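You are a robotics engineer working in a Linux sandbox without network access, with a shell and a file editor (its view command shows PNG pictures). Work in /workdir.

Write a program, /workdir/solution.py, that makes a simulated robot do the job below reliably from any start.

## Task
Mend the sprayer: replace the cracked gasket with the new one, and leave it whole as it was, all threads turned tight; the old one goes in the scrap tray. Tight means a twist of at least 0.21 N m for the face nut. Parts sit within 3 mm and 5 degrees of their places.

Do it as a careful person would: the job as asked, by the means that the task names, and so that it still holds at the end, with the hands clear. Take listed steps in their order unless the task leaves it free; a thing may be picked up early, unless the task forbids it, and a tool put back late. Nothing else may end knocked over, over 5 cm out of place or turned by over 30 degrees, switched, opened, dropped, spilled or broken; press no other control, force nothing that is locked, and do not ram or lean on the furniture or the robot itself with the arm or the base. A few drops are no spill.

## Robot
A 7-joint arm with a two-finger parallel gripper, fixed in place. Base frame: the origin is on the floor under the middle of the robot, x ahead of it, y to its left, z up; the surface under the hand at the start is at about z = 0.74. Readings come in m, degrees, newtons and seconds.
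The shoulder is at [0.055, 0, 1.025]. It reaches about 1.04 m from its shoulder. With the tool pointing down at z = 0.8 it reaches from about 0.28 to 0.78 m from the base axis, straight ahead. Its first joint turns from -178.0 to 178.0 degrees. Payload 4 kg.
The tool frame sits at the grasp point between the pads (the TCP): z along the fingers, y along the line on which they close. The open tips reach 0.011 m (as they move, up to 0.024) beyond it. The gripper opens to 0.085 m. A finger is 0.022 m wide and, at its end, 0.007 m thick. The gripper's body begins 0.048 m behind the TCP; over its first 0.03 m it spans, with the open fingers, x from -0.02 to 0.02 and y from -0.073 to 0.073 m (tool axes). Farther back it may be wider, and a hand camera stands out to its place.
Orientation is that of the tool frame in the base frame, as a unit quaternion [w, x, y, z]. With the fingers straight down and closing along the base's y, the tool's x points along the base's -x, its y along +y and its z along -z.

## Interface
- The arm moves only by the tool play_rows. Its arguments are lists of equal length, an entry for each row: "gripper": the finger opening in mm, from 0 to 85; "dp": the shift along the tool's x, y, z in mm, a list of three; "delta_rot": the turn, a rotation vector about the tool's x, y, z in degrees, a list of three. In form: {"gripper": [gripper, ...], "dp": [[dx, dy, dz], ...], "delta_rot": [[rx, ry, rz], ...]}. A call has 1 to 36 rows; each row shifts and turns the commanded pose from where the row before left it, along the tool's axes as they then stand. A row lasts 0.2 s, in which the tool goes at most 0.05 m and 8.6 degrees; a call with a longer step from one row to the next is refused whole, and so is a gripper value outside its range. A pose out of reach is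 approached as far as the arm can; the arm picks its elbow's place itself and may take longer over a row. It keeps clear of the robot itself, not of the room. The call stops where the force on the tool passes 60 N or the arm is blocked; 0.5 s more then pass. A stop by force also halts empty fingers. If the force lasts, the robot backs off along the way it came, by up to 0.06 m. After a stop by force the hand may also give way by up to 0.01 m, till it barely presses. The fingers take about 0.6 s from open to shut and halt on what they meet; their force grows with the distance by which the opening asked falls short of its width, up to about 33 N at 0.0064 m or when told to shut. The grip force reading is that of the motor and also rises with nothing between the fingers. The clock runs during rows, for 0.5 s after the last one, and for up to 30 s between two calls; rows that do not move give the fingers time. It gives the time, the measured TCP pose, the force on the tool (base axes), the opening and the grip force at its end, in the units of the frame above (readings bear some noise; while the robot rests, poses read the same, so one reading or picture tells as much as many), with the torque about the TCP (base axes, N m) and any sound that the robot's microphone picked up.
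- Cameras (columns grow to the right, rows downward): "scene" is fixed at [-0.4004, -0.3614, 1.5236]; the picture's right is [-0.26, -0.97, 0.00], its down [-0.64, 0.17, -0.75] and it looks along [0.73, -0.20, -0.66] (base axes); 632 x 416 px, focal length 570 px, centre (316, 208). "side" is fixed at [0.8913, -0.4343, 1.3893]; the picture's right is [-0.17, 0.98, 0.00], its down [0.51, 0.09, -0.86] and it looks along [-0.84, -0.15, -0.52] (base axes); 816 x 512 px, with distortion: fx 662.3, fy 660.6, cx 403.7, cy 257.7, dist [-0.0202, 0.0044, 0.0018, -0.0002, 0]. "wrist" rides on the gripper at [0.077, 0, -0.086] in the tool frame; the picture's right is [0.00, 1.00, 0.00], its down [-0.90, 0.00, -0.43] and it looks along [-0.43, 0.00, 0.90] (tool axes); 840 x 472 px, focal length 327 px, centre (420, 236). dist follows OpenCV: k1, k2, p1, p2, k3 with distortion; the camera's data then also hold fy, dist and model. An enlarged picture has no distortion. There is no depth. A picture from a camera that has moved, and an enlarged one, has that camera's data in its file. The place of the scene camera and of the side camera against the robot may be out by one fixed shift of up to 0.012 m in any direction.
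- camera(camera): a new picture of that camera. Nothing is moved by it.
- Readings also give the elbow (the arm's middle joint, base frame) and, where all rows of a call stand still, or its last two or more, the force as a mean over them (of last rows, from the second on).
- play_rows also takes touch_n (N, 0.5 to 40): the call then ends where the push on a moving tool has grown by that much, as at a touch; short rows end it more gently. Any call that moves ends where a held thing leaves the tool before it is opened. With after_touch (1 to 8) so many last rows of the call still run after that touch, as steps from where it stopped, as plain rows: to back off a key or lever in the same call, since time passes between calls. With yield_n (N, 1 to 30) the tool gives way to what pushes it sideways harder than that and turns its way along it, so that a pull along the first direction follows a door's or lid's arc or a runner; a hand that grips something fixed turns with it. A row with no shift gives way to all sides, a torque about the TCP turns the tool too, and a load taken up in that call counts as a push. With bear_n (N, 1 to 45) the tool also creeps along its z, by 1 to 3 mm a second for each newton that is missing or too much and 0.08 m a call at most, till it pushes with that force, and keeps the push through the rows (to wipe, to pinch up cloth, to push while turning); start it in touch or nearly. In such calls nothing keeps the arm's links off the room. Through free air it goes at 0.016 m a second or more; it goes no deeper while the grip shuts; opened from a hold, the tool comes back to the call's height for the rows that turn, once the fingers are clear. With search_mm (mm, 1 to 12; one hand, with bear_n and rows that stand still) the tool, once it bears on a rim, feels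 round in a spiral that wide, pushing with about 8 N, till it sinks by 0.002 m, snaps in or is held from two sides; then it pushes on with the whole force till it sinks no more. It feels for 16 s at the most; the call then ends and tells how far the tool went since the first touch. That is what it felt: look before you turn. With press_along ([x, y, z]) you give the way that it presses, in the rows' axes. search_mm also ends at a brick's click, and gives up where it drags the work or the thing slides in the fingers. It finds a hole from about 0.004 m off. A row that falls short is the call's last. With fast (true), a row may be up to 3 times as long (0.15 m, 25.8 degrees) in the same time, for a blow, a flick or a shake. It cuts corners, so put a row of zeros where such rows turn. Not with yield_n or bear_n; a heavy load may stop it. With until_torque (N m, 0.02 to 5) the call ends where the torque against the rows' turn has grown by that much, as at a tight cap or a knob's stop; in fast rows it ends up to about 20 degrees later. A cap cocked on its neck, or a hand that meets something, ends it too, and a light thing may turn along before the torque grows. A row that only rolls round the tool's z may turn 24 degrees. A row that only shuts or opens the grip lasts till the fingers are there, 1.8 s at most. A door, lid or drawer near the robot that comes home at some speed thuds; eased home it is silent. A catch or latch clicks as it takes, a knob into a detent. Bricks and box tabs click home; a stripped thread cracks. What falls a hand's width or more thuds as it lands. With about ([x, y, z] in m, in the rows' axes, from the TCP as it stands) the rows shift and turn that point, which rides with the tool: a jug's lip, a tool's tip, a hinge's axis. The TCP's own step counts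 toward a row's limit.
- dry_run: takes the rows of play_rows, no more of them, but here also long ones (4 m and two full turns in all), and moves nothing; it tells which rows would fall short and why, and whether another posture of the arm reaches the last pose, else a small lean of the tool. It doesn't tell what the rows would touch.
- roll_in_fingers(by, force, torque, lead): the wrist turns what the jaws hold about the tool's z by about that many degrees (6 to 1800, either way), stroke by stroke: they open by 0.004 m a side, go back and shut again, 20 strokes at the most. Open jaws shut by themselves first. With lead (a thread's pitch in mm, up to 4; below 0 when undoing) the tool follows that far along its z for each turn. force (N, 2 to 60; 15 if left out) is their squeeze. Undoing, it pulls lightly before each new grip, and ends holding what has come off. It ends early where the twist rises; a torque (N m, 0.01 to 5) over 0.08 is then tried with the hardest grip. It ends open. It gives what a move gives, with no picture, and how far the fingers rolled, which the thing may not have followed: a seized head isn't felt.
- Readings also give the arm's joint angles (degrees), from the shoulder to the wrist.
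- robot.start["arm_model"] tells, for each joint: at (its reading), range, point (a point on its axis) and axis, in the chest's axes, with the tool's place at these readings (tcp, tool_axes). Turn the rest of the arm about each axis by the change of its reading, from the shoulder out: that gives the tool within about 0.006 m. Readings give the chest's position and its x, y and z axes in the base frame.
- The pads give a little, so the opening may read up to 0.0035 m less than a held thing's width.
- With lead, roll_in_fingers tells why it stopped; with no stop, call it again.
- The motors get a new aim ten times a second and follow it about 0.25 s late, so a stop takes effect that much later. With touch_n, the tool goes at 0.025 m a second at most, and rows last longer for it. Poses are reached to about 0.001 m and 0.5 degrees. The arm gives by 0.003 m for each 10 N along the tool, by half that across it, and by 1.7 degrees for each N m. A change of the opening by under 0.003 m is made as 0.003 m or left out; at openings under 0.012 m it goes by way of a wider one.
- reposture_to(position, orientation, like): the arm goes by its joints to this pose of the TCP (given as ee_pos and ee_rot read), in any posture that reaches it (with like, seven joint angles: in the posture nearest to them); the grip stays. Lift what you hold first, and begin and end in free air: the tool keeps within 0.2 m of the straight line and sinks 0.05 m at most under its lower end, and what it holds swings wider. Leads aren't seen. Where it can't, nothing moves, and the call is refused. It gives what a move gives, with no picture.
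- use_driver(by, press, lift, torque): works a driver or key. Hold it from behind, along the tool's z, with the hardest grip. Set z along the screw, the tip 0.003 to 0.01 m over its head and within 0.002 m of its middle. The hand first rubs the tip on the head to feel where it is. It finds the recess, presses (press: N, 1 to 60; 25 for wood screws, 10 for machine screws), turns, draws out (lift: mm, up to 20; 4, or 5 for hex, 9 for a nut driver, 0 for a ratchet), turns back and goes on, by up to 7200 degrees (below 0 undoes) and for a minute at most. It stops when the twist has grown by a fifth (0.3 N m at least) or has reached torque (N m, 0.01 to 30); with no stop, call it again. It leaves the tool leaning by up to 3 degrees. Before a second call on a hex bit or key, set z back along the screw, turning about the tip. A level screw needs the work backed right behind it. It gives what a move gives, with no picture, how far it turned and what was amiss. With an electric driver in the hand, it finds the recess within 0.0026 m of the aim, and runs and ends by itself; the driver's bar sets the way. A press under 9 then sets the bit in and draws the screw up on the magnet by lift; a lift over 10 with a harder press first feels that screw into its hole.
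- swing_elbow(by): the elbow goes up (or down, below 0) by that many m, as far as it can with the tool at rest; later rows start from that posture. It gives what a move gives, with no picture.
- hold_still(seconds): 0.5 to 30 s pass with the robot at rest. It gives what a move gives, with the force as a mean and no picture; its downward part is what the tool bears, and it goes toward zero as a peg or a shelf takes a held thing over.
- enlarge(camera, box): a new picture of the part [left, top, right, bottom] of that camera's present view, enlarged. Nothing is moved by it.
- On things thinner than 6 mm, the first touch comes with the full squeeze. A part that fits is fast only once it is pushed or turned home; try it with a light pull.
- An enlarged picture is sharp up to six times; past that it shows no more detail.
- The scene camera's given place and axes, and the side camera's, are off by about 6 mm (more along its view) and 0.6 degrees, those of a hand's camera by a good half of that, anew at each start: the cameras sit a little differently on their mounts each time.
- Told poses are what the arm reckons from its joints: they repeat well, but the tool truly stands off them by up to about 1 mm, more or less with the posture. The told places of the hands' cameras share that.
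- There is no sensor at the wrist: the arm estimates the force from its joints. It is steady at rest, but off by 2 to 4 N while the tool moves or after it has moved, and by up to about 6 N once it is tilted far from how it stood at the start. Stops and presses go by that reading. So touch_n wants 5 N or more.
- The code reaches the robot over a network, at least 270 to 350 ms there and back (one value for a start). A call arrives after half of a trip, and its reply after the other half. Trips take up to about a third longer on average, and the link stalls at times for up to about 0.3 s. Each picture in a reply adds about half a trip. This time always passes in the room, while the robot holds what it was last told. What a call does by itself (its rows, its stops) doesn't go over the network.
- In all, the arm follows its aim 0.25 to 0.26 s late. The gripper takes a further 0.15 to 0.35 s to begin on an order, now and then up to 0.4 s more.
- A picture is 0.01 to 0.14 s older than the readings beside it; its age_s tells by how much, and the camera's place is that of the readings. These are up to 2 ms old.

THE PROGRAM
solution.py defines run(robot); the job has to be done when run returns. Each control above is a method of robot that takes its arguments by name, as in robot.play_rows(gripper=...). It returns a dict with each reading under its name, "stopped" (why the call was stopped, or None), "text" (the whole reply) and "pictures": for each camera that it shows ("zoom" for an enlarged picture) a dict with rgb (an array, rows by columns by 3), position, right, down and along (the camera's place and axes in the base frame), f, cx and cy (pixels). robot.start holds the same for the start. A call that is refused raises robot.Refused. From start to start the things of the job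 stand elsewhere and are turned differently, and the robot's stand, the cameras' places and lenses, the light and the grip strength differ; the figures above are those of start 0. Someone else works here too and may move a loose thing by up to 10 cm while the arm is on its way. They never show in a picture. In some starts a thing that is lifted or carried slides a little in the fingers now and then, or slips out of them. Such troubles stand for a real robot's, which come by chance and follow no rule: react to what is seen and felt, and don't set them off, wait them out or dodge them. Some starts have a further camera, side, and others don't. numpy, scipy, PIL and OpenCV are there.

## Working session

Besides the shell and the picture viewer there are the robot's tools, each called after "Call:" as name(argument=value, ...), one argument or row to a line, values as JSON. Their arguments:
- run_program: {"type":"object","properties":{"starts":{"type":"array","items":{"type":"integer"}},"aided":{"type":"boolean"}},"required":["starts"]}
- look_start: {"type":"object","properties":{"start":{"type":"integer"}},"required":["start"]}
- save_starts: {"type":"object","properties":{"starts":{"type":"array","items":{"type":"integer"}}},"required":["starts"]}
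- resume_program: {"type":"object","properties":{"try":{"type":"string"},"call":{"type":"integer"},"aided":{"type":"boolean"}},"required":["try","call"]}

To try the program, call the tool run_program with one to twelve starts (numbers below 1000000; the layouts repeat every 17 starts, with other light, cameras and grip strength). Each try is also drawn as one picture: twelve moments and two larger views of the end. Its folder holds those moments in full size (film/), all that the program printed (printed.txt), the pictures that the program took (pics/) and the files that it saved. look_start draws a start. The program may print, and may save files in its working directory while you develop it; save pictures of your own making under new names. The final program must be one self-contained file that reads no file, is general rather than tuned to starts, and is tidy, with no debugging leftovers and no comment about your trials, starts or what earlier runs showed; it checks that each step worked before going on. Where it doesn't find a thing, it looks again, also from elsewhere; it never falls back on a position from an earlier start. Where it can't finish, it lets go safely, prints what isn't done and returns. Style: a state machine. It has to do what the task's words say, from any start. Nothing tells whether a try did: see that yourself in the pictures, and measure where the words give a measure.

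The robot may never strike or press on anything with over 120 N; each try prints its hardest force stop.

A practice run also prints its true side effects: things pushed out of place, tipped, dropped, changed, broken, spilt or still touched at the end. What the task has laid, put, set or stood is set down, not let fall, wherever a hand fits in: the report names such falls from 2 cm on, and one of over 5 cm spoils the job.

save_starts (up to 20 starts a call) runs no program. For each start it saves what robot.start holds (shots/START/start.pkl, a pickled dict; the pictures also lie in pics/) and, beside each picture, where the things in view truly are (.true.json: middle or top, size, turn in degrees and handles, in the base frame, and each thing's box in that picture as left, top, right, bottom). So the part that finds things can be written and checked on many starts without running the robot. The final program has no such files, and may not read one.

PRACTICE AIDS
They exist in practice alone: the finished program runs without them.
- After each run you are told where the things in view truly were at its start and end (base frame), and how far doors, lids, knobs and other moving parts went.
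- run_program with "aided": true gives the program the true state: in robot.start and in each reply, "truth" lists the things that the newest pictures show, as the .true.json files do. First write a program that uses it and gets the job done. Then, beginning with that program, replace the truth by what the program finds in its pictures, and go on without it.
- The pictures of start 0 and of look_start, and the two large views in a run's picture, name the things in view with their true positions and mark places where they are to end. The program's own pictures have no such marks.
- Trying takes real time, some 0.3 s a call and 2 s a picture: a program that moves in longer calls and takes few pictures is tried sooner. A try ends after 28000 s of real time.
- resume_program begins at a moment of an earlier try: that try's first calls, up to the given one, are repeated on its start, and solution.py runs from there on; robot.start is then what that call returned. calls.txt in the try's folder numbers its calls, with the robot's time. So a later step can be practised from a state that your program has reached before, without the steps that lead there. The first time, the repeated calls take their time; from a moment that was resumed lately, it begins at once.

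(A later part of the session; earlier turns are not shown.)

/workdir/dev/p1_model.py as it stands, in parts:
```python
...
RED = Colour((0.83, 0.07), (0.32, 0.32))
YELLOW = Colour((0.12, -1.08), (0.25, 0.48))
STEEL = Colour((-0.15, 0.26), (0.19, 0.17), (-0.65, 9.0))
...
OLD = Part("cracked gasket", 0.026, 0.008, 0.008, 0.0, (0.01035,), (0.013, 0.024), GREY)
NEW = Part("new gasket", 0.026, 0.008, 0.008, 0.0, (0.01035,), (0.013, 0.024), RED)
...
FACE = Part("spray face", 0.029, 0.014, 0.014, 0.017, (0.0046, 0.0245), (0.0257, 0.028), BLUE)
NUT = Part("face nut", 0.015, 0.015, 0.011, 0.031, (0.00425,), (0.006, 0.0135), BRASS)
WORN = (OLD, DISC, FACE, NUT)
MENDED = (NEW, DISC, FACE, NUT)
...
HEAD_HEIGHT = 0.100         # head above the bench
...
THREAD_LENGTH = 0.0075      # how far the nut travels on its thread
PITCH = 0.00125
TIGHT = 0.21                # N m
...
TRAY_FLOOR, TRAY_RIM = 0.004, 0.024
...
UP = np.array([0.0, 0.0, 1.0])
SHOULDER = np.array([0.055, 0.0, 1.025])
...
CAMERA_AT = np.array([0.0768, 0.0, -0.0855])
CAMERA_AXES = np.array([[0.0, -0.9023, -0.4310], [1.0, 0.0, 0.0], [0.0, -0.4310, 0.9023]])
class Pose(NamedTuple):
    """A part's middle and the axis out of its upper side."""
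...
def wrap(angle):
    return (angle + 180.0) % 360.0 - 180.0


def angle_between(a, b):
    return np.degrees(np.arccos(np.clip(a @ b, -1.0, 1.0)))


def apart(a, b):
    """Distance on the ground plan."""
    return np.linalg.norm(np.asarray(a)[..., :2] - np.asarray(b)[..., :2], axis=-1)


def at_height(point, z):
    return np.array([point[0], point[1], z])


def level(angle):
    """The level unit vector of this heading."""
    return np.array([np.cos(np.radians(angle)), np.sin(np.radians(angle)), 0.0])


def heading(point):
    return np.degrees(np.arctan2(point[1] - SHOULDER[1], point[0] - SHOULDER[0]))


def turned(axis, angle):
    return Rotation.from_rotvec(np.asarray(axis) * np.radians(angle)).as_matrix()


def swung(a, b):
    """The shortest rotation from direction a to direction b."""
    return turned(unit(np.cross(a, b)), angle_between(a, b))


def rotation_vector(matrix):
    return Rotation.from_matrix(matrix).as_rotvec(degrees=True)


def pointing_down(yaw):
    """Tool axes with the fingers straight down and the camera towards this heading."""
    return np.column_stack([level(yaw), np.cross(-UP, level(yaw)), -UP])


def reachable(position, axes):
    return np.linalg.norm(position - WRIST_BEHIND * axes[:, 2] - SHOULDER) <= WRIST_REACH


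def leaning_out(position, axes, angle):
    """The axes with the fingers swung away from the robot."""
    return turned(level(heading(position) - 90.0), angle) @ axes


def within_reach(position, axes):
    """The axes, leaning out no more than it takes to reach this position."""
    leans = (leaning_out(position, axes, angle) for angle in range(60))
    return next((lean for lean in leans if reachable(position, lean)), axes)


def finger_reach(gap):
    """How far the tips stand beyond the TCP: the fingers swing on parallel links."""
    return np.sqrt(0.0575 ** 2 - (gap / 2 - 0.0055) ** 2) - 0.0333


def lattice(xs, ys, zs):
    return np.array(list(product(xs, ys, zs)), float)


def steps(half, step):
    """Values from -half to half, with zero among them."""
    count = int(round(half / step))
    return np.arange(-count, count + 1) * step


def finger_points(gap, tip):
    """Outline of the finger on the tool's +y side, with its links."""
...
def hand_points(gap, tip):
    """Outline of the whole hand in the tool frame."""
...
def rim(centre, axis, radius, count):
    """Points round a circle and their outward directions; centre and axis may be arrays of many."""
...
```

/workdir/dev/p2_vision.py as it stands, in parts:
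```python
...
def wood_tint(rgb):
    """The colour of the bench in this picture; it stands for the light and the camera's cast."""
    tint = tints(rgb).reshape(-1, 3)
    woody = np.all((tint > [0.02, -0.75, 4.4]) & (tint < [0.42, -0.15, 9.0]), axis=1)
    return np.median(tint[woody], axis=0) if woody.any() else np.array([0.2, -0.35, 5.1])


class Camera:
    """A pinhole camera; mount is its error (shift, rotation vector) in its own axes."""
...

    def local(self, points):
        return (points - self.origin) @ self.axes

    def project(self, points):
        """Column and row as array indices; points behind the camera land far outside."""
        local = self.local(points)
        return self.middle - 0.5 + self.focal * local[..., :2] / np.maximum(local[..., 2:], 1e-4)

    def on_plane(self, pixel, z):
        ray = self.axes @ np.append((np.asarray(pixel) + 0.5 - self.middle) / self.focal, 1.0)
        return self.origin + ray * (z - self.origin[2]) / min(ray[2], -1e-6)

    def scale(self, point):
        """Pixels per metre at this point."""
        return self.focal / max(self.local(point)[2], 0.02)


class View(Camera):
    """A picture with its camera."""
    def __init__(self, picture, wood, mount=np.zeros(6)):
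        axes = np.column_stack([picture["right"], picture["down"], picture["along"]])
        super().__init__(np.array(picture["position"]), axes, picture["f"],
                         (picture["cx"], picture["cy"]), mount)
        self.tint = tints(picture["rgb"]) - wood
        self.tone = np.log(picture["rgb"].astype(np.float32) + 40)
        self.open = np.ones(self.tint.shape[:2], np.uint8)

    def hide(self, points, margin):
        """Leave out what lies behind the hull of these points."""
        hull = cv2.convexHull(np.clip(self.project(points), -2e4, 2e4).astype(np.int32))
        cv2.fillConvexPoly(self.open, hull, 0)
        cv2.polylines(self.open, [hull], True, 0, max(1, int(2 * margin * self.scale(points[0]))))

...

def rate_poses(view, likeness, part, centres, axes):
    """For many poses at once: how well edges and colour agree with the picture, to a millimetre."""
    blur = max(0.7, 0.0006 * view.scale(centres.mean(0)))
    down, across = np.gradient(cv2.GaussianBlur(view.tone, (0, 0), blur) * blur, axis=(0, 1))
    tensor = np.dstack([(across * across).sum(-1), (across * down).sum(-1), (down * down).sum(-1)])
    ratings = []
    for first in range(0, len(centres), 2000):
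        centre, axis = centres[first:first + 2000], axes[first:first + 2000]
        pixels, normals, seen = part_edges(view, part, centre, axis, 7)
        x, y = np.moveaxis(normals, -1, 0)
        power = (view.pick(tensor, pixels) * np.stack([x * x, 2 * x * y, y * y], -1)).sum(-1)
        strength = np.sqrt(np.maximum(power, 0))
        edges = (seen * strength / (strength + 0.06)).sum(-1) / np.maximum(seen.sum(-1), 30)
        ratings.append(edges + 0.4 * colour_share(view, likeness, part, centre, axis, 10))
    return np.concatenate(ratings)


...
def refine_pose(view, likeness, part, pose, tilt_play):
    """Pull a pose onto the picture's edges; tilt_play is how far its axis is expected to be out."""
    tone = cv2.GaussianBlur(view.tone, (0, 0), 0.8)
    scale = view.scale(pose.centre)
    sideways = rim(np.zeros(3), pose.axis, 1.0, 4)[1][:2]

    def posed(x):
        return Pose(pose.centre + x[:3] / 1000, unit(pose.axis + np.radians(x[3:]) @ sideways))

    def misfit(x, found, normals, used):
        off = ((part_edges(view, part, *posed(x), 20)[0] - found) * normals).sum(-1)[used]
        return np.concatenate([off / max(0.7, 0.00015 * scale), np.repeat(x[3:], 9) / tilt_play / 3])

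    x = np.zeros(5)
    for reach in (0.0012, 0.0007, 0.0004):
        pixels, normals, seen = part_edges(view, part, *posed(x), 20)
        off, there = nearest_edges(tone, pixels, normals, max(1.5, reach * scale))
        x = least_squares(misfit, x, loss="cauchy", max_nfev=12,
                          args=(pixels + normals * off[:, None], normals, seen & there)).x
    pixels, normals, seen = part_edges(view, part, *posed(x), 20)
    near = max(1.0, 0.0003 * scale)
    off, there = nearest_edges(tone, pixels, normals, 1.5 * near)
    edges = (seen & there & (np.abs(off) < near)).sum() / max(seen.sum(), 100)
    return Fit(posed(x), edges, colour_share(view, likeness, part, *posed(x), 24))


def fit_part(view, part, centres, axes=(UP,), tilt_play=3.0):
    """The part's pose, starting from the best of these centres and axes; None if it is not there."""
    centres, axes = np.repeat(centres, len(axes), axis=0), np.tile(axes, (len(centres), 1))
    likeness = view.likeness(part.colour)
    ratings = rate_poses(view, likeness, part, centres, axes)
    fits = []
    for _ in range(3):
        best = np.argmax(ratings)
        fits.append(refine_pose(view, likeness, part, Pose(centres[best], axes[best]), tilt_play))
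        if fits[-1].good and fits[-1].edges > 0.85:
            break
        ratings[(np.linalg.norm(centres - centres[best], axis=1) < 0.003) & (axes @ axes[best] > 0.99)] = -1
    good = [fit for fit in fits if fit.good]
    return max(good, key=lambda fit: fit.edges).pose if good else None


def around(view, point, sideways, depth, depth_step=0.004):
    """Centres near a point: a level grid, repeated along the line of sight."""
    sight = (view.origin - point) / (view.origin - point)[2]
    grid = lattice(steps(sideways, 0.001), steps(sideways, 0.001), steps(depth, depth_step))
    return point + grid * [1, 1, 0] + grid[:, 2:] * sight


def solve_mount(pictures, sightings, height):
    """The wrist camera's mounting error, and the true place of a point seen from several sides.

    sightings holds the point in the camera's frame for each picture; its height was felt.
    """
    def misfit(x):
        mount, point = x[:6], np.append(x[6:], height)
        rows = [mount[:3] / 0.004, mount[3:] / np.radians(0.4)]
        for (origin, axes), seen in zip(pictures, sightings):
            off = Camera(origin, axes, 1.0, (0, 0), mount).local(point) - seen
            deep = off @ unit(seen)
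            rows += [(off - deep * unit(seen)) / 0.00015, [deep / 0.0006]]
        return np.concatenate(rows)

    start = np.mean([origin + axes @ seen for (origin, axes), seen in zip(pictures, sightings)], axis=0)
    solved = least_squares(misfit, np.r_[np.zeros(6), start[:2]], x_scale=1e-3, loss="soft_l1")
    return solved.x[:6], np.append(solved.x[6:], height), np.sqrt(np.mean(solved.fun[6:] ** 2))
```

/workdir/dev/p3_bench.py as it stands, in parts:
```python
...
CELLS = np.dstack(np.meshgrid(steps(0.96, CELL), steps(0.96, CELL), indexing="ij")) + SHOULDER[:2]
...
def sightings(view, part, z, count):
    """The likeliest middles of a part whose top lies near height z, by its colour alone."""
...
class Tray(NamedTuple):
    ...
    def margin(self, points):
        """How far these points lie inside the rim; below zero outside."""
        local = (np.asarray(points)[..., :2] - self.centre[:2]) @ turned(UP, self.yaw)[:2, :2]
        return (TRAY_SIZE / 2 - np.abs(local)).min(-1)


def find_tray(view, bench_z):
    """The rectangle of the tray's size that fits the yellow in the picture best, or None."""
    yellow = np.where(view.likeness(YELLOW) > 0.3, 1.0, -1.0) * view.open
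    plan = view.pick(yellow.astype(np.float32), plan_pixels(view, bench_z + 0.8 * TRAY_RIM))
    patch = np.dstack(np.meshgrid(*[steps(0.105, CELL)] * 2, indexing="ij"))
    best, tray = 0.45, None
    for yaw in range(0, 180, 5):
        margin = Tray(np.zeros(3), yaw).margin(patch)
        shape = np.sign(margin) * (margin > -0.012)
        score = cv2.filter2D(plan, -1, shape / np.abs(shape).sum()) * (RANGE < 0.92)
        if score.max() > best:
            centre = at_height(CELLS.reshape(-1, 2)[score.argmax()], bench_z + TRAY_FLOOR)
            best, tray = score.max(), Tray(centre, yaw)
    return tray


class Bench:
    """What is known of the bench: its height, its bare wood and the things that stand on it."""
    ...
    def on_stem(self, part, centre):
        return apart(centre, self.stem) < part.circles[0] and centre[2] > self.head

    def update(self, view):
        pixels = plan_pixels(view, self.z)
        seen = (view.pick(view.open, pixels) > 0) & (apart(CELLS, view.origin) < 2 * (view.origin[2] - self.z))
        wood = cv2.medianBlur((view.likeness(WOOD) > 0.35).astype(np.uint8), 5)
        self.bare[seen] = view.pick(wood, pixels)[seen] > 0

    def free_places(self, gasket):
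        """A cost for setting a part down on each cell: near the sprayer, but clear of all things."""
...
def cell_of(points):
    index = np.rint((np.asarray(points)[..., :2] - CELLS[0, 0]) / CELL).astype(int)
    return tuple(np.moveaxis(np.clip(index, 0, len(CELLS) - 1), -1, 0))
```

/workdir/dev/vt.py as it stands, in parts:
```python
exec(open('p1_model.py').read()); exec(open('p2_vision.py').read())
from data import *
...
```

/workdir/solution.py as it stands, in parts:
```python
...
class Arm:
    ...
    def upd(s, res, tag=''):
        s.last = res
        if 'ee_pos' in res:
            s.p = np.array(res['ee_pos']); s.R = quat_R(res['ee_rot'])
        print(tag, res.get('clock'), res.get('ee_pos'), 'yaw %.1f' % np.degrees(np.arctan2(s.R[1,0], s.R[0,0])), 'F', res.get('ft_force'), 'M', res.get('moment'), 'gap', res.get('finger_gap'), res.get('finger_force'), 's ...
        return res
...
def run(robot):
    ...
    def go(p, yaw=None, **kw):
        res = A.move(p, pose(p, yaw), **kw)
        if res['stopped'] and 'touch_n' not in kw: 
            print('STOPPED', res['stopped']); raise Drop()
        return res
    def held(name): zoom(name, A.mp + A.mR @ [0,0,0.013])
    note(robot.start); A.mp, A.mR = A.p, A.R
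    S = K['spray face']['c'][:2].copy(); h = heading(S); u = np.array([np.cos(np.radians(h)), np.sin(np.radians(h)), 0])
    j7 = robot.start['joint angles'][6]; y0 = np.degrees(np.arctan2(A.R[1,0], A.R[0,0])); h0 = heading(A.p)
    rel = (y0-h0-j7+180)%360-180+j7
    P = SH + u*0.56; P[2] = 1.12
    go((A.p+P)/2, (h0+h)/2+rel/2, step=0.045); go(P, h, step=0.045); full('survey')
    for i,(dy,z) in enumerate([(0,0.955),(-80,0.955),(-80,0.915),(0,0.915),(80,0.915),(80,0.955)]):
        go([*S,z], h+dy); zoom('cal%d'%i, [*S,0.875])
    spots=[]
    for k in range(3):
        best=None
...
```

View /tmp/a.png

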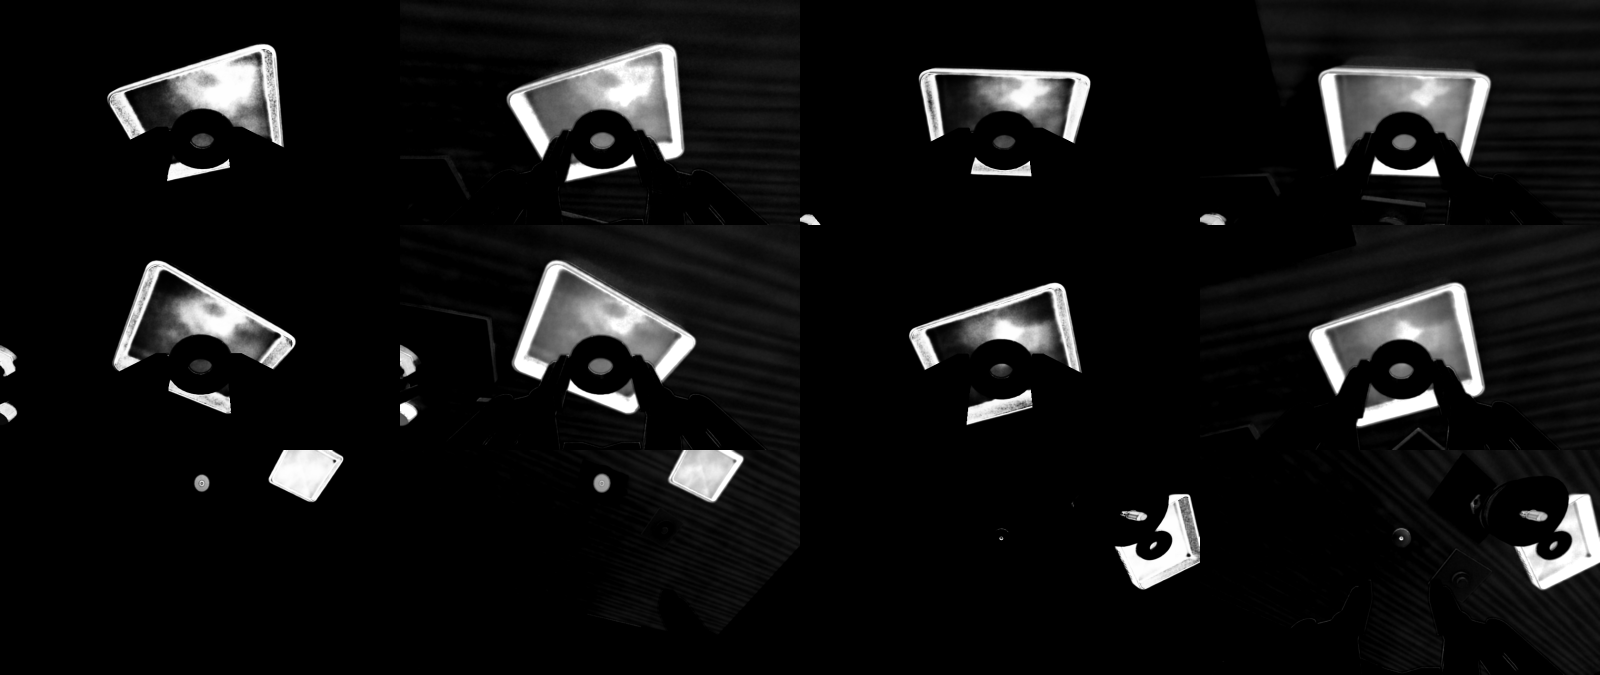

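```bash
cd /workdir/dev && sed -i 's/YELLOW = Colour((0.12, -1.08), (0.25, 0.48))/YELLOW = Colour((0.12, -1.12), (0.3, 0.66))/' p1_model.py && sed -i 's/best, tray = 0.45, None/best, tray = 0.6, None/' p3_bench.py && cat > p4_robot.py <<'E'
# ---------------------------------------------------------------------------------------------
# The hand and its camera
# ---------------------------------------------------------------------------------------------

WIDE_OPEN = 0.085
FINGER_ROOM = 0.016     # by how much the open fingers are wider than a part


class Mishap(Exception):
    """A step did not work; the state machine recovers from it."""


class Hand:
    """The arm and the gripper, moved by poses in the base frame."""

    def __init__(self, robot):
        self.robot = robot
        self.opening = WIDE_OPEN
        self.load = None    # the part between the fingers
        self.grip = None    # its pose in the tool frame
        self.note(robot.start)

    def note(self, reply):
        """Take over the readings; returns why the call stopped, if it did."""
        self.position = np.array(reply["ee_pos"])
        self.axes = Rotation.from_quat(np.roll(reply["ee_rot"], -1)).as_matrix()
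        self.gap, self.twist, self.wrist = reply["finger_gap"], reply["moment"][2], reply["joint angles"][6]
        stopped = reply["stopped"] or ""
        if self.load and ("left the tool" in stopped or not self.spans(self.load)):
            part, self.load = self.load, None
            raise Mishap(f"the {part.name} slipped out of the fingers")
        return stopped

    def spans(self, part):
        return -0.006 < self.gap - 2 * part.radius < 0.003

    def play(self, shifts, turns, **options):
        return self.note(self.robot.play_rows(
            gripper=[1000 * self.opening] * len(shifts), dp=(1000 * np.array(shifts)).tolist(),
            delta_rot=np.array(turns).tolist(), **options))

    def pause(self, rows=3, **options):
        return self.play(np.zeros((rows, 3)), np.zeros((rows, 3)), **options)

    def fingers(self, opening):
        self.opening = min(opening, WIDE_OPEN)
        self.pause()

    def way_to(self, position, axes, step):
        """Rows for a straight move; the hand spins the way that keeps its last joint in range."""
        spin = wrap(yaw_of(axes) - yaw_of(self.axes))
        spin -= 360 * round((self.wrist + spin - wrap(heading(position) - heading(self.position))) / 360)
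        rest = rotation_vector(turned(UP, -spin) @ axes @ self.axes.T)
        shift = position - self.position
        count = int(max(np.linalg.norm(shift) / step, (abs(spin) + np.linalg.norm(rest)) / 8)) + 1
        way = [turned(UP, spin * t) @ turned(rest, t) @ self.axes for t in np.linspace(0, 1, count + 1)]
        return ([shift @ now / count for now in way[:-1]],
                [rotation_vector(now.T @ then) for now, then in zip(way, way[1:])])

    def move(self, position, axes=None, step=None, touch=None):
        """Go straight to a pose. With touch (N), stop at a contact and tell whether there was one."""
        axes = within_reach(position, self.axes if axes is None else axes)
        shifts, turns = self.way_to(position, axes, step or (0.025 if self.load else 0.04))
        for first in range(0, len(shifts), 36):
            stopped = self.play(shifts[first:first + 36], turns[first:first + 36],
                                **({"touch_n": touch} if touch else {}))
            if stopped and touch:
                return True
            if stopped:
                raise Mishap(f"the arm was stopped: {stopped}")
        if not touch and np.linalg.norm(self.position - position) > 0.008:
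            raise Mishap("the arm fell short of its aim")
        return False

    def sink(self, depth, touch=6):
        """Creep straight down until something is felt; tells whether it was."""
        return self.move(self.position - depth * UP, step=0.002, touch=touch)

    def travel(self, position, axes, safe_z):
        """Rise to a safe height, go across, and come down."""
        if apart(position, self.position) > 0.012 or angle_between(axes[:, 0], self.axes[:, 0]) > 12:
            if self.position[2] < safe_z - 0.003:
                self.move(at_height(self.position, safe_z))
            if position[2] < safe_z:
                self.move(at_height(position, safe_z), axes)
        self.move(position, axes)

    def grasp(self, part):
        self.fingers(0.0)
        if not self.spans(part):
            raise Mishap(f"the fingers did not close on the {part.name}")
        self.load = part

    def release(self, part):
        self.load = None
        self.fingers(2 * part.radius + FINGER_ROOM - 0.002)

    def roll(self, by, **options):
        """Turn the nut stroke by stroke, following its thread; returns why it stopped."""
        self.load = None
        stopped = self.note(self.robot.roll_in_fingers(by=by, lead=1000 * PITCH * np.sign(by), **options))
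        self.opening = 0.0 if "still held" in stopped else self.gap
        return stopped

    def held_pose(self):
        return Pose(self.position + self.axes @ self.grip.centre, self.axes @ self.grip.axis)


class Eye:
    """The wrist camera."""

    def __init__(self, robot, hand):
        self.robot, self.hand = robot, hand
        self.mount = np.zeros(6)
        self.wood = None
        picture = robot.start["pictures"]["wrist"]
        self.focal, self.middle = picture["f"], (picture["cx"], picture["cy"])
        self.size = np.array(picture["rgb"].shape[1::-1])

    def view(self, picture):
        """The picture without the fingers. Its pose is steadier than the hand's own reading."""
        hand, told = self.hand, Camera.of(picture)
        hand.axes = Rotation.from_matrix(told.axes @ CAMERA_AXES.T).as_matrix()
        hand.position = told.origin - hand.axes @ CAMERA_AT
        if self.wood is None:
            self.wood = wood_tint(picture["rgb"])
        view = View(picture, self.wood, self.mount)
        finger = finger_points(hand.gap, finger_reach(hand.gap))
        for side in (1, -1):
            view.hide(hand.position + finger * [1, side, 1] @ hand.axes.T, 0.001)
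        return view

    def overview(self):
        view = self.view(self.robot.camera(camera="wrist")["pictures"]["wrist"])
        if self.hand.load:
            (centre, axis), part = self.hand.held_pose(), self.hand.load
            ends = centre + np.outer((0.5, -0.5), axis * part.thick)
            view.hide(rim(ends, np.tile(axis, (2, 1)), part.radius, 16)[0].reshape(-1, 3), 0.005)
        return view

    def close_up(self, point, half=0.042):
        """An enlarged view round a point; None if the camera does not have it in its field."""
        hand = self.hand
        camera = Camera(hand.position + hand.axes @ CAMERA_AT, hand.axes @ CAMERA_AXES,
                        self.focal, self.middle, self.mount)
        pixel, reach = camera.project(point), half * camera.scale(point)
        if np.any(pixel < 5) or np.any(pixel > self.size - 5):
            return None
        box = np.clip([pixel - reach, pixel + reach], 0, self.size).astype(int)
        return self.view(self.robot.enlarge(camera="wrist", box=box.ravel().tolist())["pictures"]["zoom"])

    def check(self, part, pose, play=0.005):
        """The part's exact pose if it is about where it is expected, else None."""
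        view = self.close_up(pose.centre)
        return view and fit_part(view, part, around(view, pose.centre, play, 0.004), (pose.axis,))

    def search(self, part, centre):
        """The part's pose from a rough sighting, however it leans; None if it is something else."""
        view = self.close_up(centre, 0.055)
        return view and (fit_part(view, part, around(view, centre, 0.009, 0.02))
                         or fit_part(view, part, around(view, centre, 0.012, 0.016, 0.002), LEANS, 20, 0.002))

    def check_grip(self):
        """Measure how the load sits in the fingers, where it may have slid; tells whether it was seen."""
        hand = self.hand
        centre, axis = hand.held_pose()
        view = self.close_up(centre)
        for play, swing in ((0.003, 6), (0.016, 45)):
            centres = centre + lattice(steps(play, 0.001), (0.0,), steps(play, 0.001)) @ hand.axes.T
            axes = [turned(hand.axes[:, 1], angle) @ axis for angle in steps(swing, 3)]
            pose = fit_part(view, hand.load, centres, axes, 8)
            if pose:
                hand.grip = Pose((pose.centre - hand.position) @ hand.axes, pose.axis @ hand.axes)
                return True
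        return False


E
cat > p5_job.py <<'E'
# ---------------------------------------------------------------------------------------------
# The job
# ---------------------------------------------------------------------------------------------


class State(Enum):
    SURVEY = auto()
    CALIBRATE = auto()
    NEXT = auto()
    FIND = auto()
    UNSCREW = auto()
    PICK = auto()
    CARRY = auto()
    PARK = auto()
    SCRAP = auto()
    FIT = auto()
    SCREW = auto()
    TIGHTEN = auto()
    INSPECT = auto()
    RECOVER = auto()
    END = auto()


MAX_VISITS = 12     # of one state for one part


def grip_position(part, pose, axes):
    """Where the TCP goes so that the shut fingertips end just short of the part's underside."""
    spare = 0.0015 + 0.5 * (part.thick - part.side) + 0.011 * abs(axes[:, 0] @ pose.axis)
    tips = pose.centre + pose.axis * (spare - part.thick / 2)
    return tips - axes[:, 2] * finger_reach(2 * part.radius)


class Job:
    """The state machine: each state is a method that returns the next state."""

    def __init__(self, robot):
        self.robot = robot
        self.hand = Hand(robot)
        self.eye = Eye(robot, self.hand)
        self.bench = Bench()
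        self.stack = list(WORN)     # what sits on the stem, from below
        self.poses = {}             # where each part was seen last
        self.part = None            # the part in work
        self.calibrated = self.scrapped = self.tight = self.inspected = False
        self.blocked = []           # poses on the way to which the hand met something
        self.visits = Counter()

    def run(self):
        state = State.SURVEY
        while state is not State.END and self.visits[state, self.part] < MAX_VISITS:
            self.visits[state, self.part] += 1
            try:
                state = getattr(self, state.name.lower())()
            except (Mishap, self.robot.Refused) as trouble:
                print(f"{state.name}: {trouble}")
                state = State.RECOVER
        self.withdraw()
        self.report()

    # ----- moving about

    @property
    def safe_z(self):
        """A height of the TCP at which the fingers and their load pass over the stem."""
        return self.bench.tip + 0.042

    def go(self, position, axes=None):
        axes = pointing_down(heading(position)) if axes is None else axes
        self.hand.travel(position, axes, self.safe_z)

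    def go_over(self, point):
        self.go(at_height(point, self.safe_z))

    def rise(self):
        self.hand.move(at_height(self.hand.position, max(self.safe_z, self.hand.position[2])))

    def look_out(self, direction):
        """Take up a high, outward-looking stand in this direction."""
        position = at_height(SHOULDER + 0.5 * level(direction), self.bench.z + 0.36)
        axes = leaning_out(position, pointing_down(direction), 30)
        while abs(wrap(direction - heading(self.hand.position))) > 70:
            self.look_out(heading(self.hand.position) + np.copysign(60, wrap(direction - heading(self.hand.position))))
        self.go(position, axes)

    def look_round(self):
        """Take an overview, and bring the map of the bench and the tray's place up to date."""
        view = self.eye.overview()
        self.bench.update(view)
        self.bench.tray = find_tray(view, self.bench.z) or self.bench.tray
        return view

    def overviews(self, point):
        """Overviews from over a point, then from ever farther stands round the sprayer."""
        self.go_over(point)
        yield self.look_round()
        direction = heading(self.bench.stem)
        for distance, turn in ((0.64, 0), (0.6, 22), (0.6, -22), (0.45, 0)):
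            self.go(at_height(SHOULDER + distance * level(direction + turn), self.bench.z + 0.3))
            yield self.look_round()
        for turn in (0, -20, 30):
            self.look_out(direction + turn)
            yield self.look_round()

    def clearest(self, part, centre, options):
        """Of these (cost, position, axes) for a hand at the part, the one with the most room."""
        heights = self.bench.heights(part, centre)
        opening = 2 * part.radius + FINGER_ROOM
        outline = hand_points(opening, finger_reach(2 * part.radius))

        def cost(option):
            bias, position, axes = option
            points = position + outline @ axes.T
            clash = np.maximum(heights[cell_of(points)] - points[:, 2], 0).sum()
            failed = sum(apart(position, there) < 0.02 and abs(axes[:, 1] @ across) > 0.93
                         for there, across in self.blocked)
            return bias + 400 * clash + 30 * failed + 1000 * (not reachable(position, axes))

        return min(options, key=cost)[1:]

    def plan_grip(self, part, pose):
        def option(turn, lean):
            axes = swung(UP, pose.axis) @ pointing_down(heading(pose.centre) + turn) @ turned((0, 1, 0), lean)
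            return abs(turn) / 60 + abs(lean) / 5, grip_position(part, pose, axes), axes

        if self.bench.on_stem(part, pose.centre):
            return option(0, 0)[1:]
        return self.clearest(part, pose.centre, [
            option(turn, lean) for turn in steps(150, 15) for lean in steps(40, 5)])

    def placing(self, centre, turn=0.0):
        """The hand's pose that puts its load level, as far as the arm reaches, with its middle here."""
        grip, axes = self.hand.grip, pointing_down(heading(centre) + turn)
        axes = swung(axes @ grip.axis, UP) @ axes
        axes = within_reach(centre - axes @ grip.centre, axes)
        return centre - axes @ grip.centre, axes

    def descend_on(self, part, position, axes):
        """Bring the open fingers down round the part."""
        self.hand.opening = 2 * part.radius + FINGER_ROOM
        self.go(position + 0.03 * UP, axes)
        if self.hand.move(position, axes, step=0.004, touch=8) and self.hand.position[2] > position[2] + 0.002:
            self.blocked.append((position, axes[:, 1]))
            raise Mishap(f"the fingers met something on their way to the {part.name}")

    def take_hold(self, part, pose):
        """Look at the part once more from close by, and grip it."""
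        position, axes = self.plan_grip(part, pose)
        self.hand.opening = 2 * part.radius + FINGER_ROOM
        if not self.bench.on_stem(part, pose.centre):
            self.go(position + 0.05 * UP, axes)
            seen = self.eye.check(part, pose)
            if not seen:
                raise Mishap(f"the {part.name} is no longer there")
            position, pose = position + seen.centre - pose.centre, seen
        self.descend_on(part, position, axes)
        self.hand.grasp(part)
        self.hand.grip = Pose((pose.centre - position) @ axes, pose.axis @ axes)

    def lift(self):
        """Draw the load straight up, lightly; tells whether it came free."""
        part, (centre, _) = self.hand.load, self.hand.held_pose()
        threaded = self.bench.on_stem(part, centre)
        height = max(self.bench.tip + part.thick / 2 + 0.004 - centre[2], 0.008) if threaded else 0.025
        if self.hand.move(self.hand.position + height * UP, step=0.005, touch=12):
            return False
        if part in self.stack:
            self.stack.remove(part)
        return True

    def set_down(self, floor):
        """Lay the load on this point, let go and see that it lies there."""
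        part, hand = self.hand.load, self.hand
        centre = floor + UP * part.thick / 2
        position, axes = self.clearest(part, centre, [
            (abs(turn) / 60, *self.placing(centre, turn)) for turn in steps(90, 15)])
        self.go(position + 0.035 * UP, axes)
        self.eye.check_grip()
        hand.sink(hand.held_pose().centre[2] - centre[2] + 0.004)
        if hand.held_pose().centre[2] > centre[2] + 0.012:
            self.blocked.append((position, axes[:, 1]))
            raise Mishap(f"something is in the way of the {part.name}")
        self.poses[part] = Pose(at_height(hand.held_pose().centre, centre[2]), UP)
        hand.release(part)
        hand.move(hand.position + 0.05 * UP)
        pose = self.eye.check(part, self.poses[part], 0.008)
        if not pose:
            raise Mishap(f"the {part.name} does not lie where it was put")
        self.poses[part] = pose

    # ----- judging

    @property
    def building(self):
        """Whether the part in work is the next to go on the stem."""
        return self.scrapped and self.part is MENDED[len(self.stack)]

    def seated(self, part, pose):
        off = pose.centre - self.bench.seat(part) if pose else np.ones(3)
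        return np.hypot(*off[:2]) < 0.002 and abs(off[2]) < (0.001 if part is NUT else 0.0018) and pose.tilt < 3

    def see_on_stem(self, part):
        """From over the sprayer: the part's pose if it is anywhere on the stem, else None."""
        self.hand.opening = max(self.hand.opening, 0.06)
        self.go_over(self.bench.stem)
        seat = self.bench.seat(part)
        view = self.eye.close_up(seat + 0.006 * UP, 0.046)
        play, heights = part.circles[0] - 0.003, np.arange(-0.002, self.bench.tip + 0.012 - seat[2], 0.0015)
        pose = (fit_part(view, part, around(view, seat, 0.002, 0.002, 0.002))
                or fit_part(view, part, seat + lattice(steps(play, 0.002), steps(play, 0.002), heights),
                            LEANS[:19], 10, 0.002))
        return pose if pose and self.bench.on_stem(part, pose.centre) else None

    # ----- states

    def survey(self):
        """Find the sprayer with the wrist camera, looking first where the fixed cameras show blue."""
        top = self.bench.head + FACE.seat + FACE.thick
        hints = [heading(centre) for name, picture in self.robot.start["pictures"].items() if name != "wrist"
                 for centre in sightings(View(picture, wood_tint(picture["rgb"])), FACE, top, 1)]
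        for direction in hints + [heading(self.hand.position) + turn for turn in (0, 35, -35, 70)]:
            self.look_out(direction)
            self.eye.wood = None
            view = self.look_round()
            for centre in sightings(view, FACE, top, 4):
                close = self.eye.close_up(centre, 0.05)
                pose = close and fit_part(close, FACE, around(close, centre, 0.01, 0.012), tilt_play=1)
                if pose and pose.tilt < 5 and abs(pose.centre[2] - centre[2]) < 0.02:
                    self.bench.stem = close.on_plane(close.project(pose.centre), centre[2])
                    for gasket in sightings(view, NEW, self.bench.z + TRAY_RIM, 1):
                        self.poses[NEW] = Pose(gasket, UP)
                    return State.CALIBRATE
        return State.END

    def calibrate(self):
        """See the nut from six stands and feel its top: that fixes the camera's mount and the stem."""
        hand, bench, stands, seen = self.hand, self.bench, [], []
        self.eye.mount = np.zeros(6)
        for turn, height in ((-80, 0.04), (0, 0.04), (80, 0.04), (80, 0.0), (-80, 0.0), (0, 0.0)):
            self.go(at_height(bench.stem, self.safe_z + height), pointing_down(heading(bench.stem) + turn))
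            view = self.eye.close_up(bench.seat(NUT))
            pose = fit_part(view, NUT, around(view, bench.seat(NUT), 0.01, 0.012), tilt_play=0.2)
            if pose:
                stands.append((view.origin, view.axes))
                seen.append(view.local(pose.centre))
        if len(seen) < 5:
            raise Mishap("the nut was not seen from all sides")
        _, bench.stem, _ = solve_mount(stands, seen, bench.seat(NUT)[2])
        hand.fingers(0.0)
        hand.move(bench.seat(NUT) + (NUT.thick / 2 + finger_reach(0.0) + 0.012) * UP)
        if not hand.sink(0.03):
            raise Mishap("the top of the nut was not felt")
        self.eye.close_up(bench.seat(NUT))
        bench.z = hand.position[2] - finger_reach(0.0) - NUT.thick - NUT.seat - HEAD_HEIGHT
        self.rise()
        self.eye.mount, bench.stem, misfit = solve_mount(stands, seen, bench.seat(NUT)[2])
        if misfit > 2.5:
            raise Mishap("the views of the nut do not agree")
        self.poses.update({part: Pose(bench.seat(part), UP) for part in WORN})
        self.calibrated = True
        hand.fingers(WIDE_OPEN)
        self.go(at_height(bench.stem - 0.06 * level(heading(bench.stem)), bench.z + 0.3))
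        self.look_round()
        return State.NEXT

    def next(self):
        """Choose the part to work on from how far the job is."""
        if OLD in self.stack:
            self.part = self.stack[-1]
        elif not self.scrapped:
            self.part = OLD
        elif len(self.stack) < len(MENDED):
            self.part = MENDED[len(self.stack)]
        else:
            return State.INSPECT if self.tight else State.TIGHTEN
        return State.FIND

    def locate(self, part):
        """Look for a part where it was last, then on the stem, then all over the bench."""
        last = self.poses.get(part)
        self.hand.opening = WIDE_OPEN
        if last and not self.bench.on_stem(part, last.centre):
            self.go_over(last.centre)
            self.look_round()
            pose = self.eye.check(part, last, 0.01)
        else:
            pose = self.see_on_stem(part)
        if pose:
            return pose
        for view in self.overviews(last.centre if last else self.bench.stem):
            for z in (self.bench.z + part.thick + 0.008, self.bench.seat(part)[2] + part.thick / 2):
                for centre in sightings(view, part, z, 3):
                    if z < self.bench.head or apart(centre, self.bench.stem) < 0.04:
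                        pose = self.eye.search(part, centre)
                        if pose:
                            return pose
        return self.see_on_stem(part)

    def find(self):
        part = self.part
        pose = self.locate(part)
        if not pose:
            print(f"FIND: the {part.name} is nowhere to be seen")
            return State.END
        self.poses[part] = pose
        if not self.bench.on_stem(part, pose.centre):
            return State.PICK
        if self.building and self.seated(part, pose):
            self.stack.append(part)
            return State.NEXT
        if part is not NUT:
            return State.PICK
        return State.SCREW if self.building and pose.tilt < 3 else State.UNSCREW

    def unscrew(self):
        """Undo the nut until a light pull takes it off the stem."""
        hand, pose = self.hand, self.poses[NUT]
        self.take_hold(NUT, Pose(at_height(self.bench.stem, pose.centre[2]), UP))
        if pose.centre[2] - self.bench.seat(NUT)[2] > THREAD_LENGTH - PITCH:
            position = hand.position
            if self.lift():
                return State.CARRY
            hand.move(position)
        for _ in range(5):
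            stopped = hand.roll(-1080, force=30, torque=1.0)
            if stopped:
                break
        if "still held" not in stopped:
            raise Mishap(f"the nut has not come off: {stopped}")
        hand.load = NUT
        if not self.lift():
            hand.release(NUT)
            raise Mishap("the nut still holds on its thread")
        return State.CARRY

    def pick(self):
        self.take_hold(self.part, self.poses[self.part])
        if not self.lift():
            self.hand.release(self.part)
            raise Mishap(f"the {self.part.name} is caught")
        return State.CARRY

    def carry(self):
        """See that the part is in the hand, and choose where it goes."""
        if not self.eye.check_grip():
            return State.PARK
        return State.SCRAP if self.part is OLD else State.FIT if self.building else State.PARK

    def park(self):
        """Lay the part on bare wood near the sprayer."""
        gasket = self.poses[NEW].centre if NEW in self.poses and NEW not in self.stack else None
        cost = self.bench.free_places(gasket)
        for there, _ in self.blocked:
            cost[apart(CELLS, there) < 0.05] = np.inf
        if np.isinf(cost.min()):
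            self.look_out(heading(self.bench.stem))
            self.look_round()
            return State.PARK
        place = at_height(CELLS.reshape(-1, 2)[cost.argmin()], self.bench.z)
        self.go_over(place)
        self.look_round()
        if np.isinf(self.bench.free_places(gasket)[cell_of(place)]):
            return State.PARK
        self.set_down(place)
        return State.NEXT

    def scrap(self):
        """Lay the cracked gasket in the middle of the tray."""
        bench = self.bench
        last, bench.tray = bench.tray, None
        for _ in self.overviews(last.centre - 0.02 * level(heading(last.centre)) if last else bench.stem):
            if bench.tray:
                break
        if not bench.tray:
            print("SCRAP: the tray is nowhere to be seen")
            return State.END
        if apart(bench.tray.centre, self.hand.position) > 0.05:
            return State.SCRAP
        self.set_down(bench.tray.centre)
        self.look_round()
        self.scrapped = bench.tray.margin(self.poses[OLD].centre) > OLD.radius
        return State.NEXT

    def fit(self):
        """Thread the part on the stem and lower it as far as it goes."""
        part, hand, bench = self.part, self.hand, self.bench
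        over = at_height(bench.stem, bench.tip + part.thick / 2 + 0.006)
        for height in (0.012, 0.0, 0.0, 0.0):
            self.go(*self.placing(over + height * UP))
            if not self.eye.check_grip() or not self.well_held():
                return State.PARK
            if height == 0 and apart(hand.held_pose().centre, over) < 0.0004:
                break
        home = bench.seat(part) + THREAD_LENGTH * UP * (part is NUT)
        hand.move(*self.placing(home - 0.003 * UP), step=0.002, touch=6)
        if hand.held_pose().centre[2] > home[2] + 0.003:
            hand.pause(8, bear_n=8, search_mm=3, press_along=(-UP @ hand.axes).tolist())
        if hand.held_pose().centre[2] - part.thick / 2 > bench.tip - 0.002:
            raise Mishap(f"the {part.name} did not go on the stem")
        self.poses[part] = hand.held_pose()
        if part is NUT:
            return State.SCREW
        hand.release(part)
        return State.FIND

    def well_held(self):
        """Whether the load sits so that it can go on the stem; the nut must turn about the tool's axis."""
        (x, _, z), lean = self.hand.grip.centre, angle_between(self.hand.grip.axis, -UP)
        depth = finger_reach(self.hand.gap) - z
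        if self.part is NUT:
            return abs(x) < 0.0008 and lean < 2.5 and 0.001 < depth < 0.007
        return abs(x) < 0.009 and lean < 15 and depth < self.part.thick / 2 + 0.002

    def screw(self):
        """Run the nut down its thread."""
        hand = self.hand
        if not hand.load:
            self.take_hold(NUT, Pose(at_height(self.bench.stem, self.poses[NUT].centre[2]), UP))
            hand.sink(0.003)
        start = hand.position[2]
        while start - hand.position[2] < THREAD_LENGTH + 0.0015 and not hand.roll(1080, force=25, torque=0.35):
            pass
        hand.release(NUT)
        before, self.poses[NUT] = self.poses[NUT], self.see_on_stem(NUT) or self.poses[NUT]
        stuck = before.centre[2] - self.poses[NUT].centre[2] < PITCH / 2
        return State.UNSCREW if stuck and not self.seated(NUT, self.poses[NUT]) else State.FIND

    def tighten(self):
        """Turn the seated nut on until the twist, measured against the open hand, is ample."""
        hand = self.hand
        self.take_hold(NUT, Pose(self.bench.seat(NUT), UP))
        for _ in range(6):
            hand.play(np.zeros((36, 3)), np.tile((0.0, 0.0, 0.8), (36, 1)), until_torque=0.35)
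            hand.pause()
            loaded = hand.twist
            hand.release(NUT)
            twist = abs(loaded - hand.twist)
            if twist > 1.5 * TIGHT:
                print(f"TIGHTEN: the nut bears {twist:.2f} N m")
                self.tight = True
                break
            hand.grasp(NUT)
        hand.release(NUT)
        return State.NEXT

    def inspect(self):
        """A last look at the sprayer and into the tray."""
        if not all(self.seated(part, self.see_on_stem(part)) for part in (NUT, FACE)):
            return State.END
        pose = self.locate(OLD)
        self.scrapped = bool(pose) and self.bench.tray.margin(pose.centre) > OLD.radius
        self.inspected = self.scrapped
        return State.END if self.scrapped else State.NEXT

    def recover(self):
        """Get the hand clear, then take the work up again from what is seen."""
        if not self.hand.load:
            self.hand.fingers(max(self.hand.gap, 2 * self.part.radius + FINGER_ROOM) if self.part else WIDE_OPEN)
        self.rise()
        if not self.calibrated:
            return State.SURVEY
        if self.hand.load:
            return State.CARRY
        return State.NEXT if len(self.stack) == len(MENDED) and self.scrapped else State.FIND

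    # ----- the end

    def withdraw(self):
        """Lay down what is still held and take the open hand up and away."""
        for _ in range(3):
            try:
                if self.hand.load:
                    self.park()
                if not self.hand.load:
                    self.hand.fingers(max(self.hand.gap, 0.07))
                    self.hand.move(at_height(self.hand.position, max(self.hand.position[2], self.safe_z + 0.08)))
                    return
            except (Mishap, self.robot.Refused) as trouble:
                print(f"END: {trouble}")

    def report(self):
        undone = [] if self.scrapped else ["the cracked gasket is not in the scrap tray"]
        undone += [f"the {part.name} is not fitted" for part in MENDED if OLD in self.stack or part not in self.stack]
        undone += [] if self.tight else ["the nut is not tightened"]
        undone += [] if self.inspected or undone else ["the last look did not show every part in its place"]
        print("Not done: " + "; ".join(undone) + "." if undone else "Done: the sprayer is mended.")


def run(robot):
    Job(robot).run()
E
python - <<'E'
s=open('p1_model.py').read()
s=s.replace('''def turned(axis, angle):''','''def yaw_of(axes):
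    return np.degrees(np.arctan2(axes[1, 0], axes[0, 0]))


def turned(axis, angle):''')
s+='''
# Axes that a part may have when it has come to rest on something, the upright one first.
LEANS = np.array([turned(level(direction), tilt) @ UP
                  for tilt, count in ((0, 1), (9, 6), (18, 12), (28, 16))
                  for direction in np.linspace(0, 360, count, endpoint=False)])

'''
open('p1_model.py','w').write(s)
s=open('p2_vision.py').read()
s=s.replace('''    def local(self, points):''','''    @staticmethod
    def of(picture):
        axes = np.column_stack([picture["right"], picture["down"], picture["along"]])
        return Camera(np.array(picture["position"]), axes, picture["f"], (picture["cx"], picture["cy"]))

    def local(self, points):''')
s=s.replace('''        axes = np.column_stack([picture["right"], picture["down"], picture["along"]])
        super().__init__(np.array(picture["position"]), axes, picture["f"],
                         (picture["cx"], picture["cy"]), mount)
''','''        told = Camera.of(picture)
        super().__init__(told.origin, told.axes, told.focal, told.middle, mount)
''')
s=s.replace('''def rate_poses(view, likeness, part, centres, axes):
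    """For many poses at once: how well edges and colour agree with the picture, to a millimetre."""
    blur = max(0.7, 0.0006 * view.scale(centres.mean(0)))''','''def rate_poses(view, likeness, part, centres, axes, spacing):
    """For many poses at once: how well edges and colour agree with the picture, to their spacing."""
    blur = max(0.7, 0.6 * spacing * view.scale(centres.mean(0)))''')
s=s.replace('''def fit_part(view, part, centres, axes=(UP,), tilt_play=3.0):''','''def fit_part(view, part, centres, axes=(UP,), tilt_play=3.0, spacing=0.001):''')
s=s.replace("rate_poses(view, likeness, part, centres, axes)\n","rate_poses(view, likeness, part, centres, axes, spacing)\n")
s=s.replace("for reach in (0.0012, 0.0007, 0.0004):","for reach in (0.0016, 0.0011, 0.0007, 0.0004):")
s=s.replace('''def around(view, point, sideways, depth, depth_step=0.004):''','''def around(view, point, sideways, depth, spacing=0.001):''')
s=s.replace("steps(sideways, 0.001), steps(sideways, 0.001), steps(depth, depth_step))","steps(sideways, spacing), steps(sideways, spacing), steps(depth, 4 * spacing))")
open('p2_vision.py','w').write(s)
s=open('p5_job.py').read()
s=s.replace("around(view, seat, 0.002, 0.002, 0.002))","around(view, seat, 0.002, 0.004))")
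open('p5_job.py','w').write(s)
E
cat > harness.py <<'E'

# ======================= development harness (not part of the solution) =======================
import time as _time, traceback as _tb, builtins as _b, pickle as _pk
_log = open('log.txt', 'w'); _S = dict(clock=0, truth={}, n=0, job=None)
def _w(*a): _log.write('%7.1f ' % _S['clock'] + ' '.join(str(x) for x in a) + '\n'); _log.flush()
def print(*a): _w('PRINT', *a); _b.print(*[str(x)[:150] for x in a])
def _mm(v): return np.round(np.array(v) * 1000, 1).tolist()
class _Proxy:
    def __init__(s, r): s._r = r; s.start = r.start; s.Refused = r.Refused
    def __getattr__(s, name):
        f = getattr(s._r, name)
        def call(**kw):
            res = f(**kw); _S['n'] += 1
            _S['clock'] = res.get('clock', _S['clock'])
            for t in res.get('truth') or []: _S['truth'][t['name']] = t
            if 'ee_pos' in res:
                opt = {k: v for k, v in kw.items() if k not in ('gripper', 'dp', 'delta_rot')}
                extra = ' / '.join(l for l in res['text'].split('\n') if not l.startswith(('clock','ee_','ft_','moment','finger_','joint','elbow','chest','mean')))
                extra = extra.replace("the force on the tool changed by as much as was asked; the commanded pose now lies on the row's line, as far along as the tool got", 'TOUCH')
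                _w('   #%d' % _S['n'], name[:4], len(kw.get('dp', [])), opt or '', _mm(res['ee_pos']), 'j7', res['joint angles'][6], 'F', res['ft_force'], 'Mz', res['moment'][2], 'gap', _mm(res['finger_gap']), extra[:260])
            else:
                _w('   #%d' % _S['n'], name, kw.get('box', ''))
                for pic in res['pictures'].values():
                    j = _S['job']; d = dict(pic, rgb=cv2.imencode('.jpg', pic['rgb'], [1, 95])[1], gap=j.hand.gap, wood=j.eye.wood, mount=j.eye.mount, truth=res.get('truth'), z=j.bench.z, stem=j.bench.stem)
                    _pk.dump(d, open('v%03d.pkl' % _S['n'], 'wb'))
            return res
        return call
_refine, _fit, _fits = refine_pose, fit_part, []
def refine_pose(*a):
    r = _refine(*a); _fits.append(r); return r
def fit_part(view, part, *a, **k):
    _fits.clear(); t0 = _time.process_time(); r = _fit(view, part, *a, **k); b = max(_fits, key=lambda f: f.edges)
    t = _S['truth'].get(part.name); j = _S['job']
    _w('      fit', part.name, 'ok' if r else 'NONE', 'e%.2f c%.2f t%.1f' % (b.edges, b.colour, b.pose.tilt), _mm(b.pose.centre),
       ('err %s tt %s' % (_mm(b.pose.centre - t['centre']), t.get('tilt'))) if t else '',
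       ('tool %s' % _mm((b.pose.centre - j.hand.position) @ j.hand.axes)) if j.hand.load else '',
       ('seat %s' % _mm(b.pose.centre - j.bench.seat(part))) if j.bench.stem is not None and apart(b.pose.centre, j.bench.stem) < 0.03 else '', '%.1fs' % (_time.process_time() - t0))
    return r
_solve = solve_mount
def solve_mount(*a):
    r = _solve(*a); _w('      mount', _mm(r[0][:3]), np.degrees(r[0][3:]).round(2), _mm(r[1]), 'rms %.2f' % r[2]); return r
_move, _view = Hand.move, Eye.view
def _mv(s, position, *a, **k):
    _S['aim'] = None; r = _move(s, position, *a, **k); _S['aim'] = None if k.get('touch') else position; return r
def _vw(s, pic):
    p = s.hand.position; r = _view(s, pic)
    if _S.get('aim') is not None: _w('      reached', _mm(s.hand.position - _S['aim']), 'reading', _mm(p - s.hand.position)); _S['aim'] = None
    return r
Hand.move, Eye.view = _mv, _vw
def _wrap(name):
    f = getattr(Job, name)
    def g(s):
        _w('STATE', name, s.part.name if s.part else ''); return f(s)
    setattr(Job, name, g)
for _s in State:
    if _s is not State.END: _wrap(_s.name.lower())
def run(robot):
    j = _S['job'] = Job(_Proxy(robot))
    try: j.run()
    except Exception: _w(_tb.format_exc()); _b.print(_tb.format_exc()[-600:])
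E
cat > build.sh <<'E'
#!/bin/bash
cd /workdir/dev; cat p1_model.py p2_vision.py p3_bench.py p4_robot.py p5_job.py "$@" > ../solution.py; python -c "import ast;ast.parse(open('../solution.py').read())"; python -m pyflakes ../solution.py 2>/dev/null | head; wc -l ../solution.py
E
chmod +x build.sh; ./build.sh harness.py; cd .. && python -c "import solution" && rm -f log.txt
```

```text
1267 ../solution.py
```

Call:
run_program(
  starts=[0],
  aided=true,
)

```text
start 0: the program ran to its end; ended at 1109 s after 395 calls; force stops 0; side effects: none; picture: runs/010_start0/film.png
truly, at the start (base frame, m): new gasket middle [0.174, -0.493, 0.76], turned -171.0 degrees; flow disc middle [0.3, -0.615, 0.852], turned -180.0 degrees; spray face middle [0.3, -0.615, 0.864], turned -180.0 degrees; face nut middle [0.3, -0.615, 0.878], turned -180.0 degrees; cracked gasket middle [0.3, -0.615, 0.844], turned -180.0 degrees; scrap top [0.08, -0.679, 0.744], turned 171.0 degrees
truly, at the end (base frame, m): new gasket middle [0.3, -0.614, 0.844], turned -163.0 degrees; flow disc middle [0.3, -0.616, 0.852], turned 179.0 degrees; spray face middle [0.3, -0.616, 0.864], turned 179.0 degrees; face nut middle [0.3, -0.615, 0.878], turned -175.0 degrees; cracked gasket middle [0.079, -0.682, 0.748], turned 161.0 degrees; scrap top [0.08, -0.68, 0.744], turned 171.0 degrees; scrap tray middle [0.08, -0.68, 0.752], turned 171.0 degrees; leaflet middle [0.249, -0.9, 0.873], turned 179.0 degrees; gasket peg middle [0.175, -0.493, 0.753], turned -171.0 degrees
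TIGHTEN: the nut bears 0.36 N m
Done: the sprayer is mended.
```

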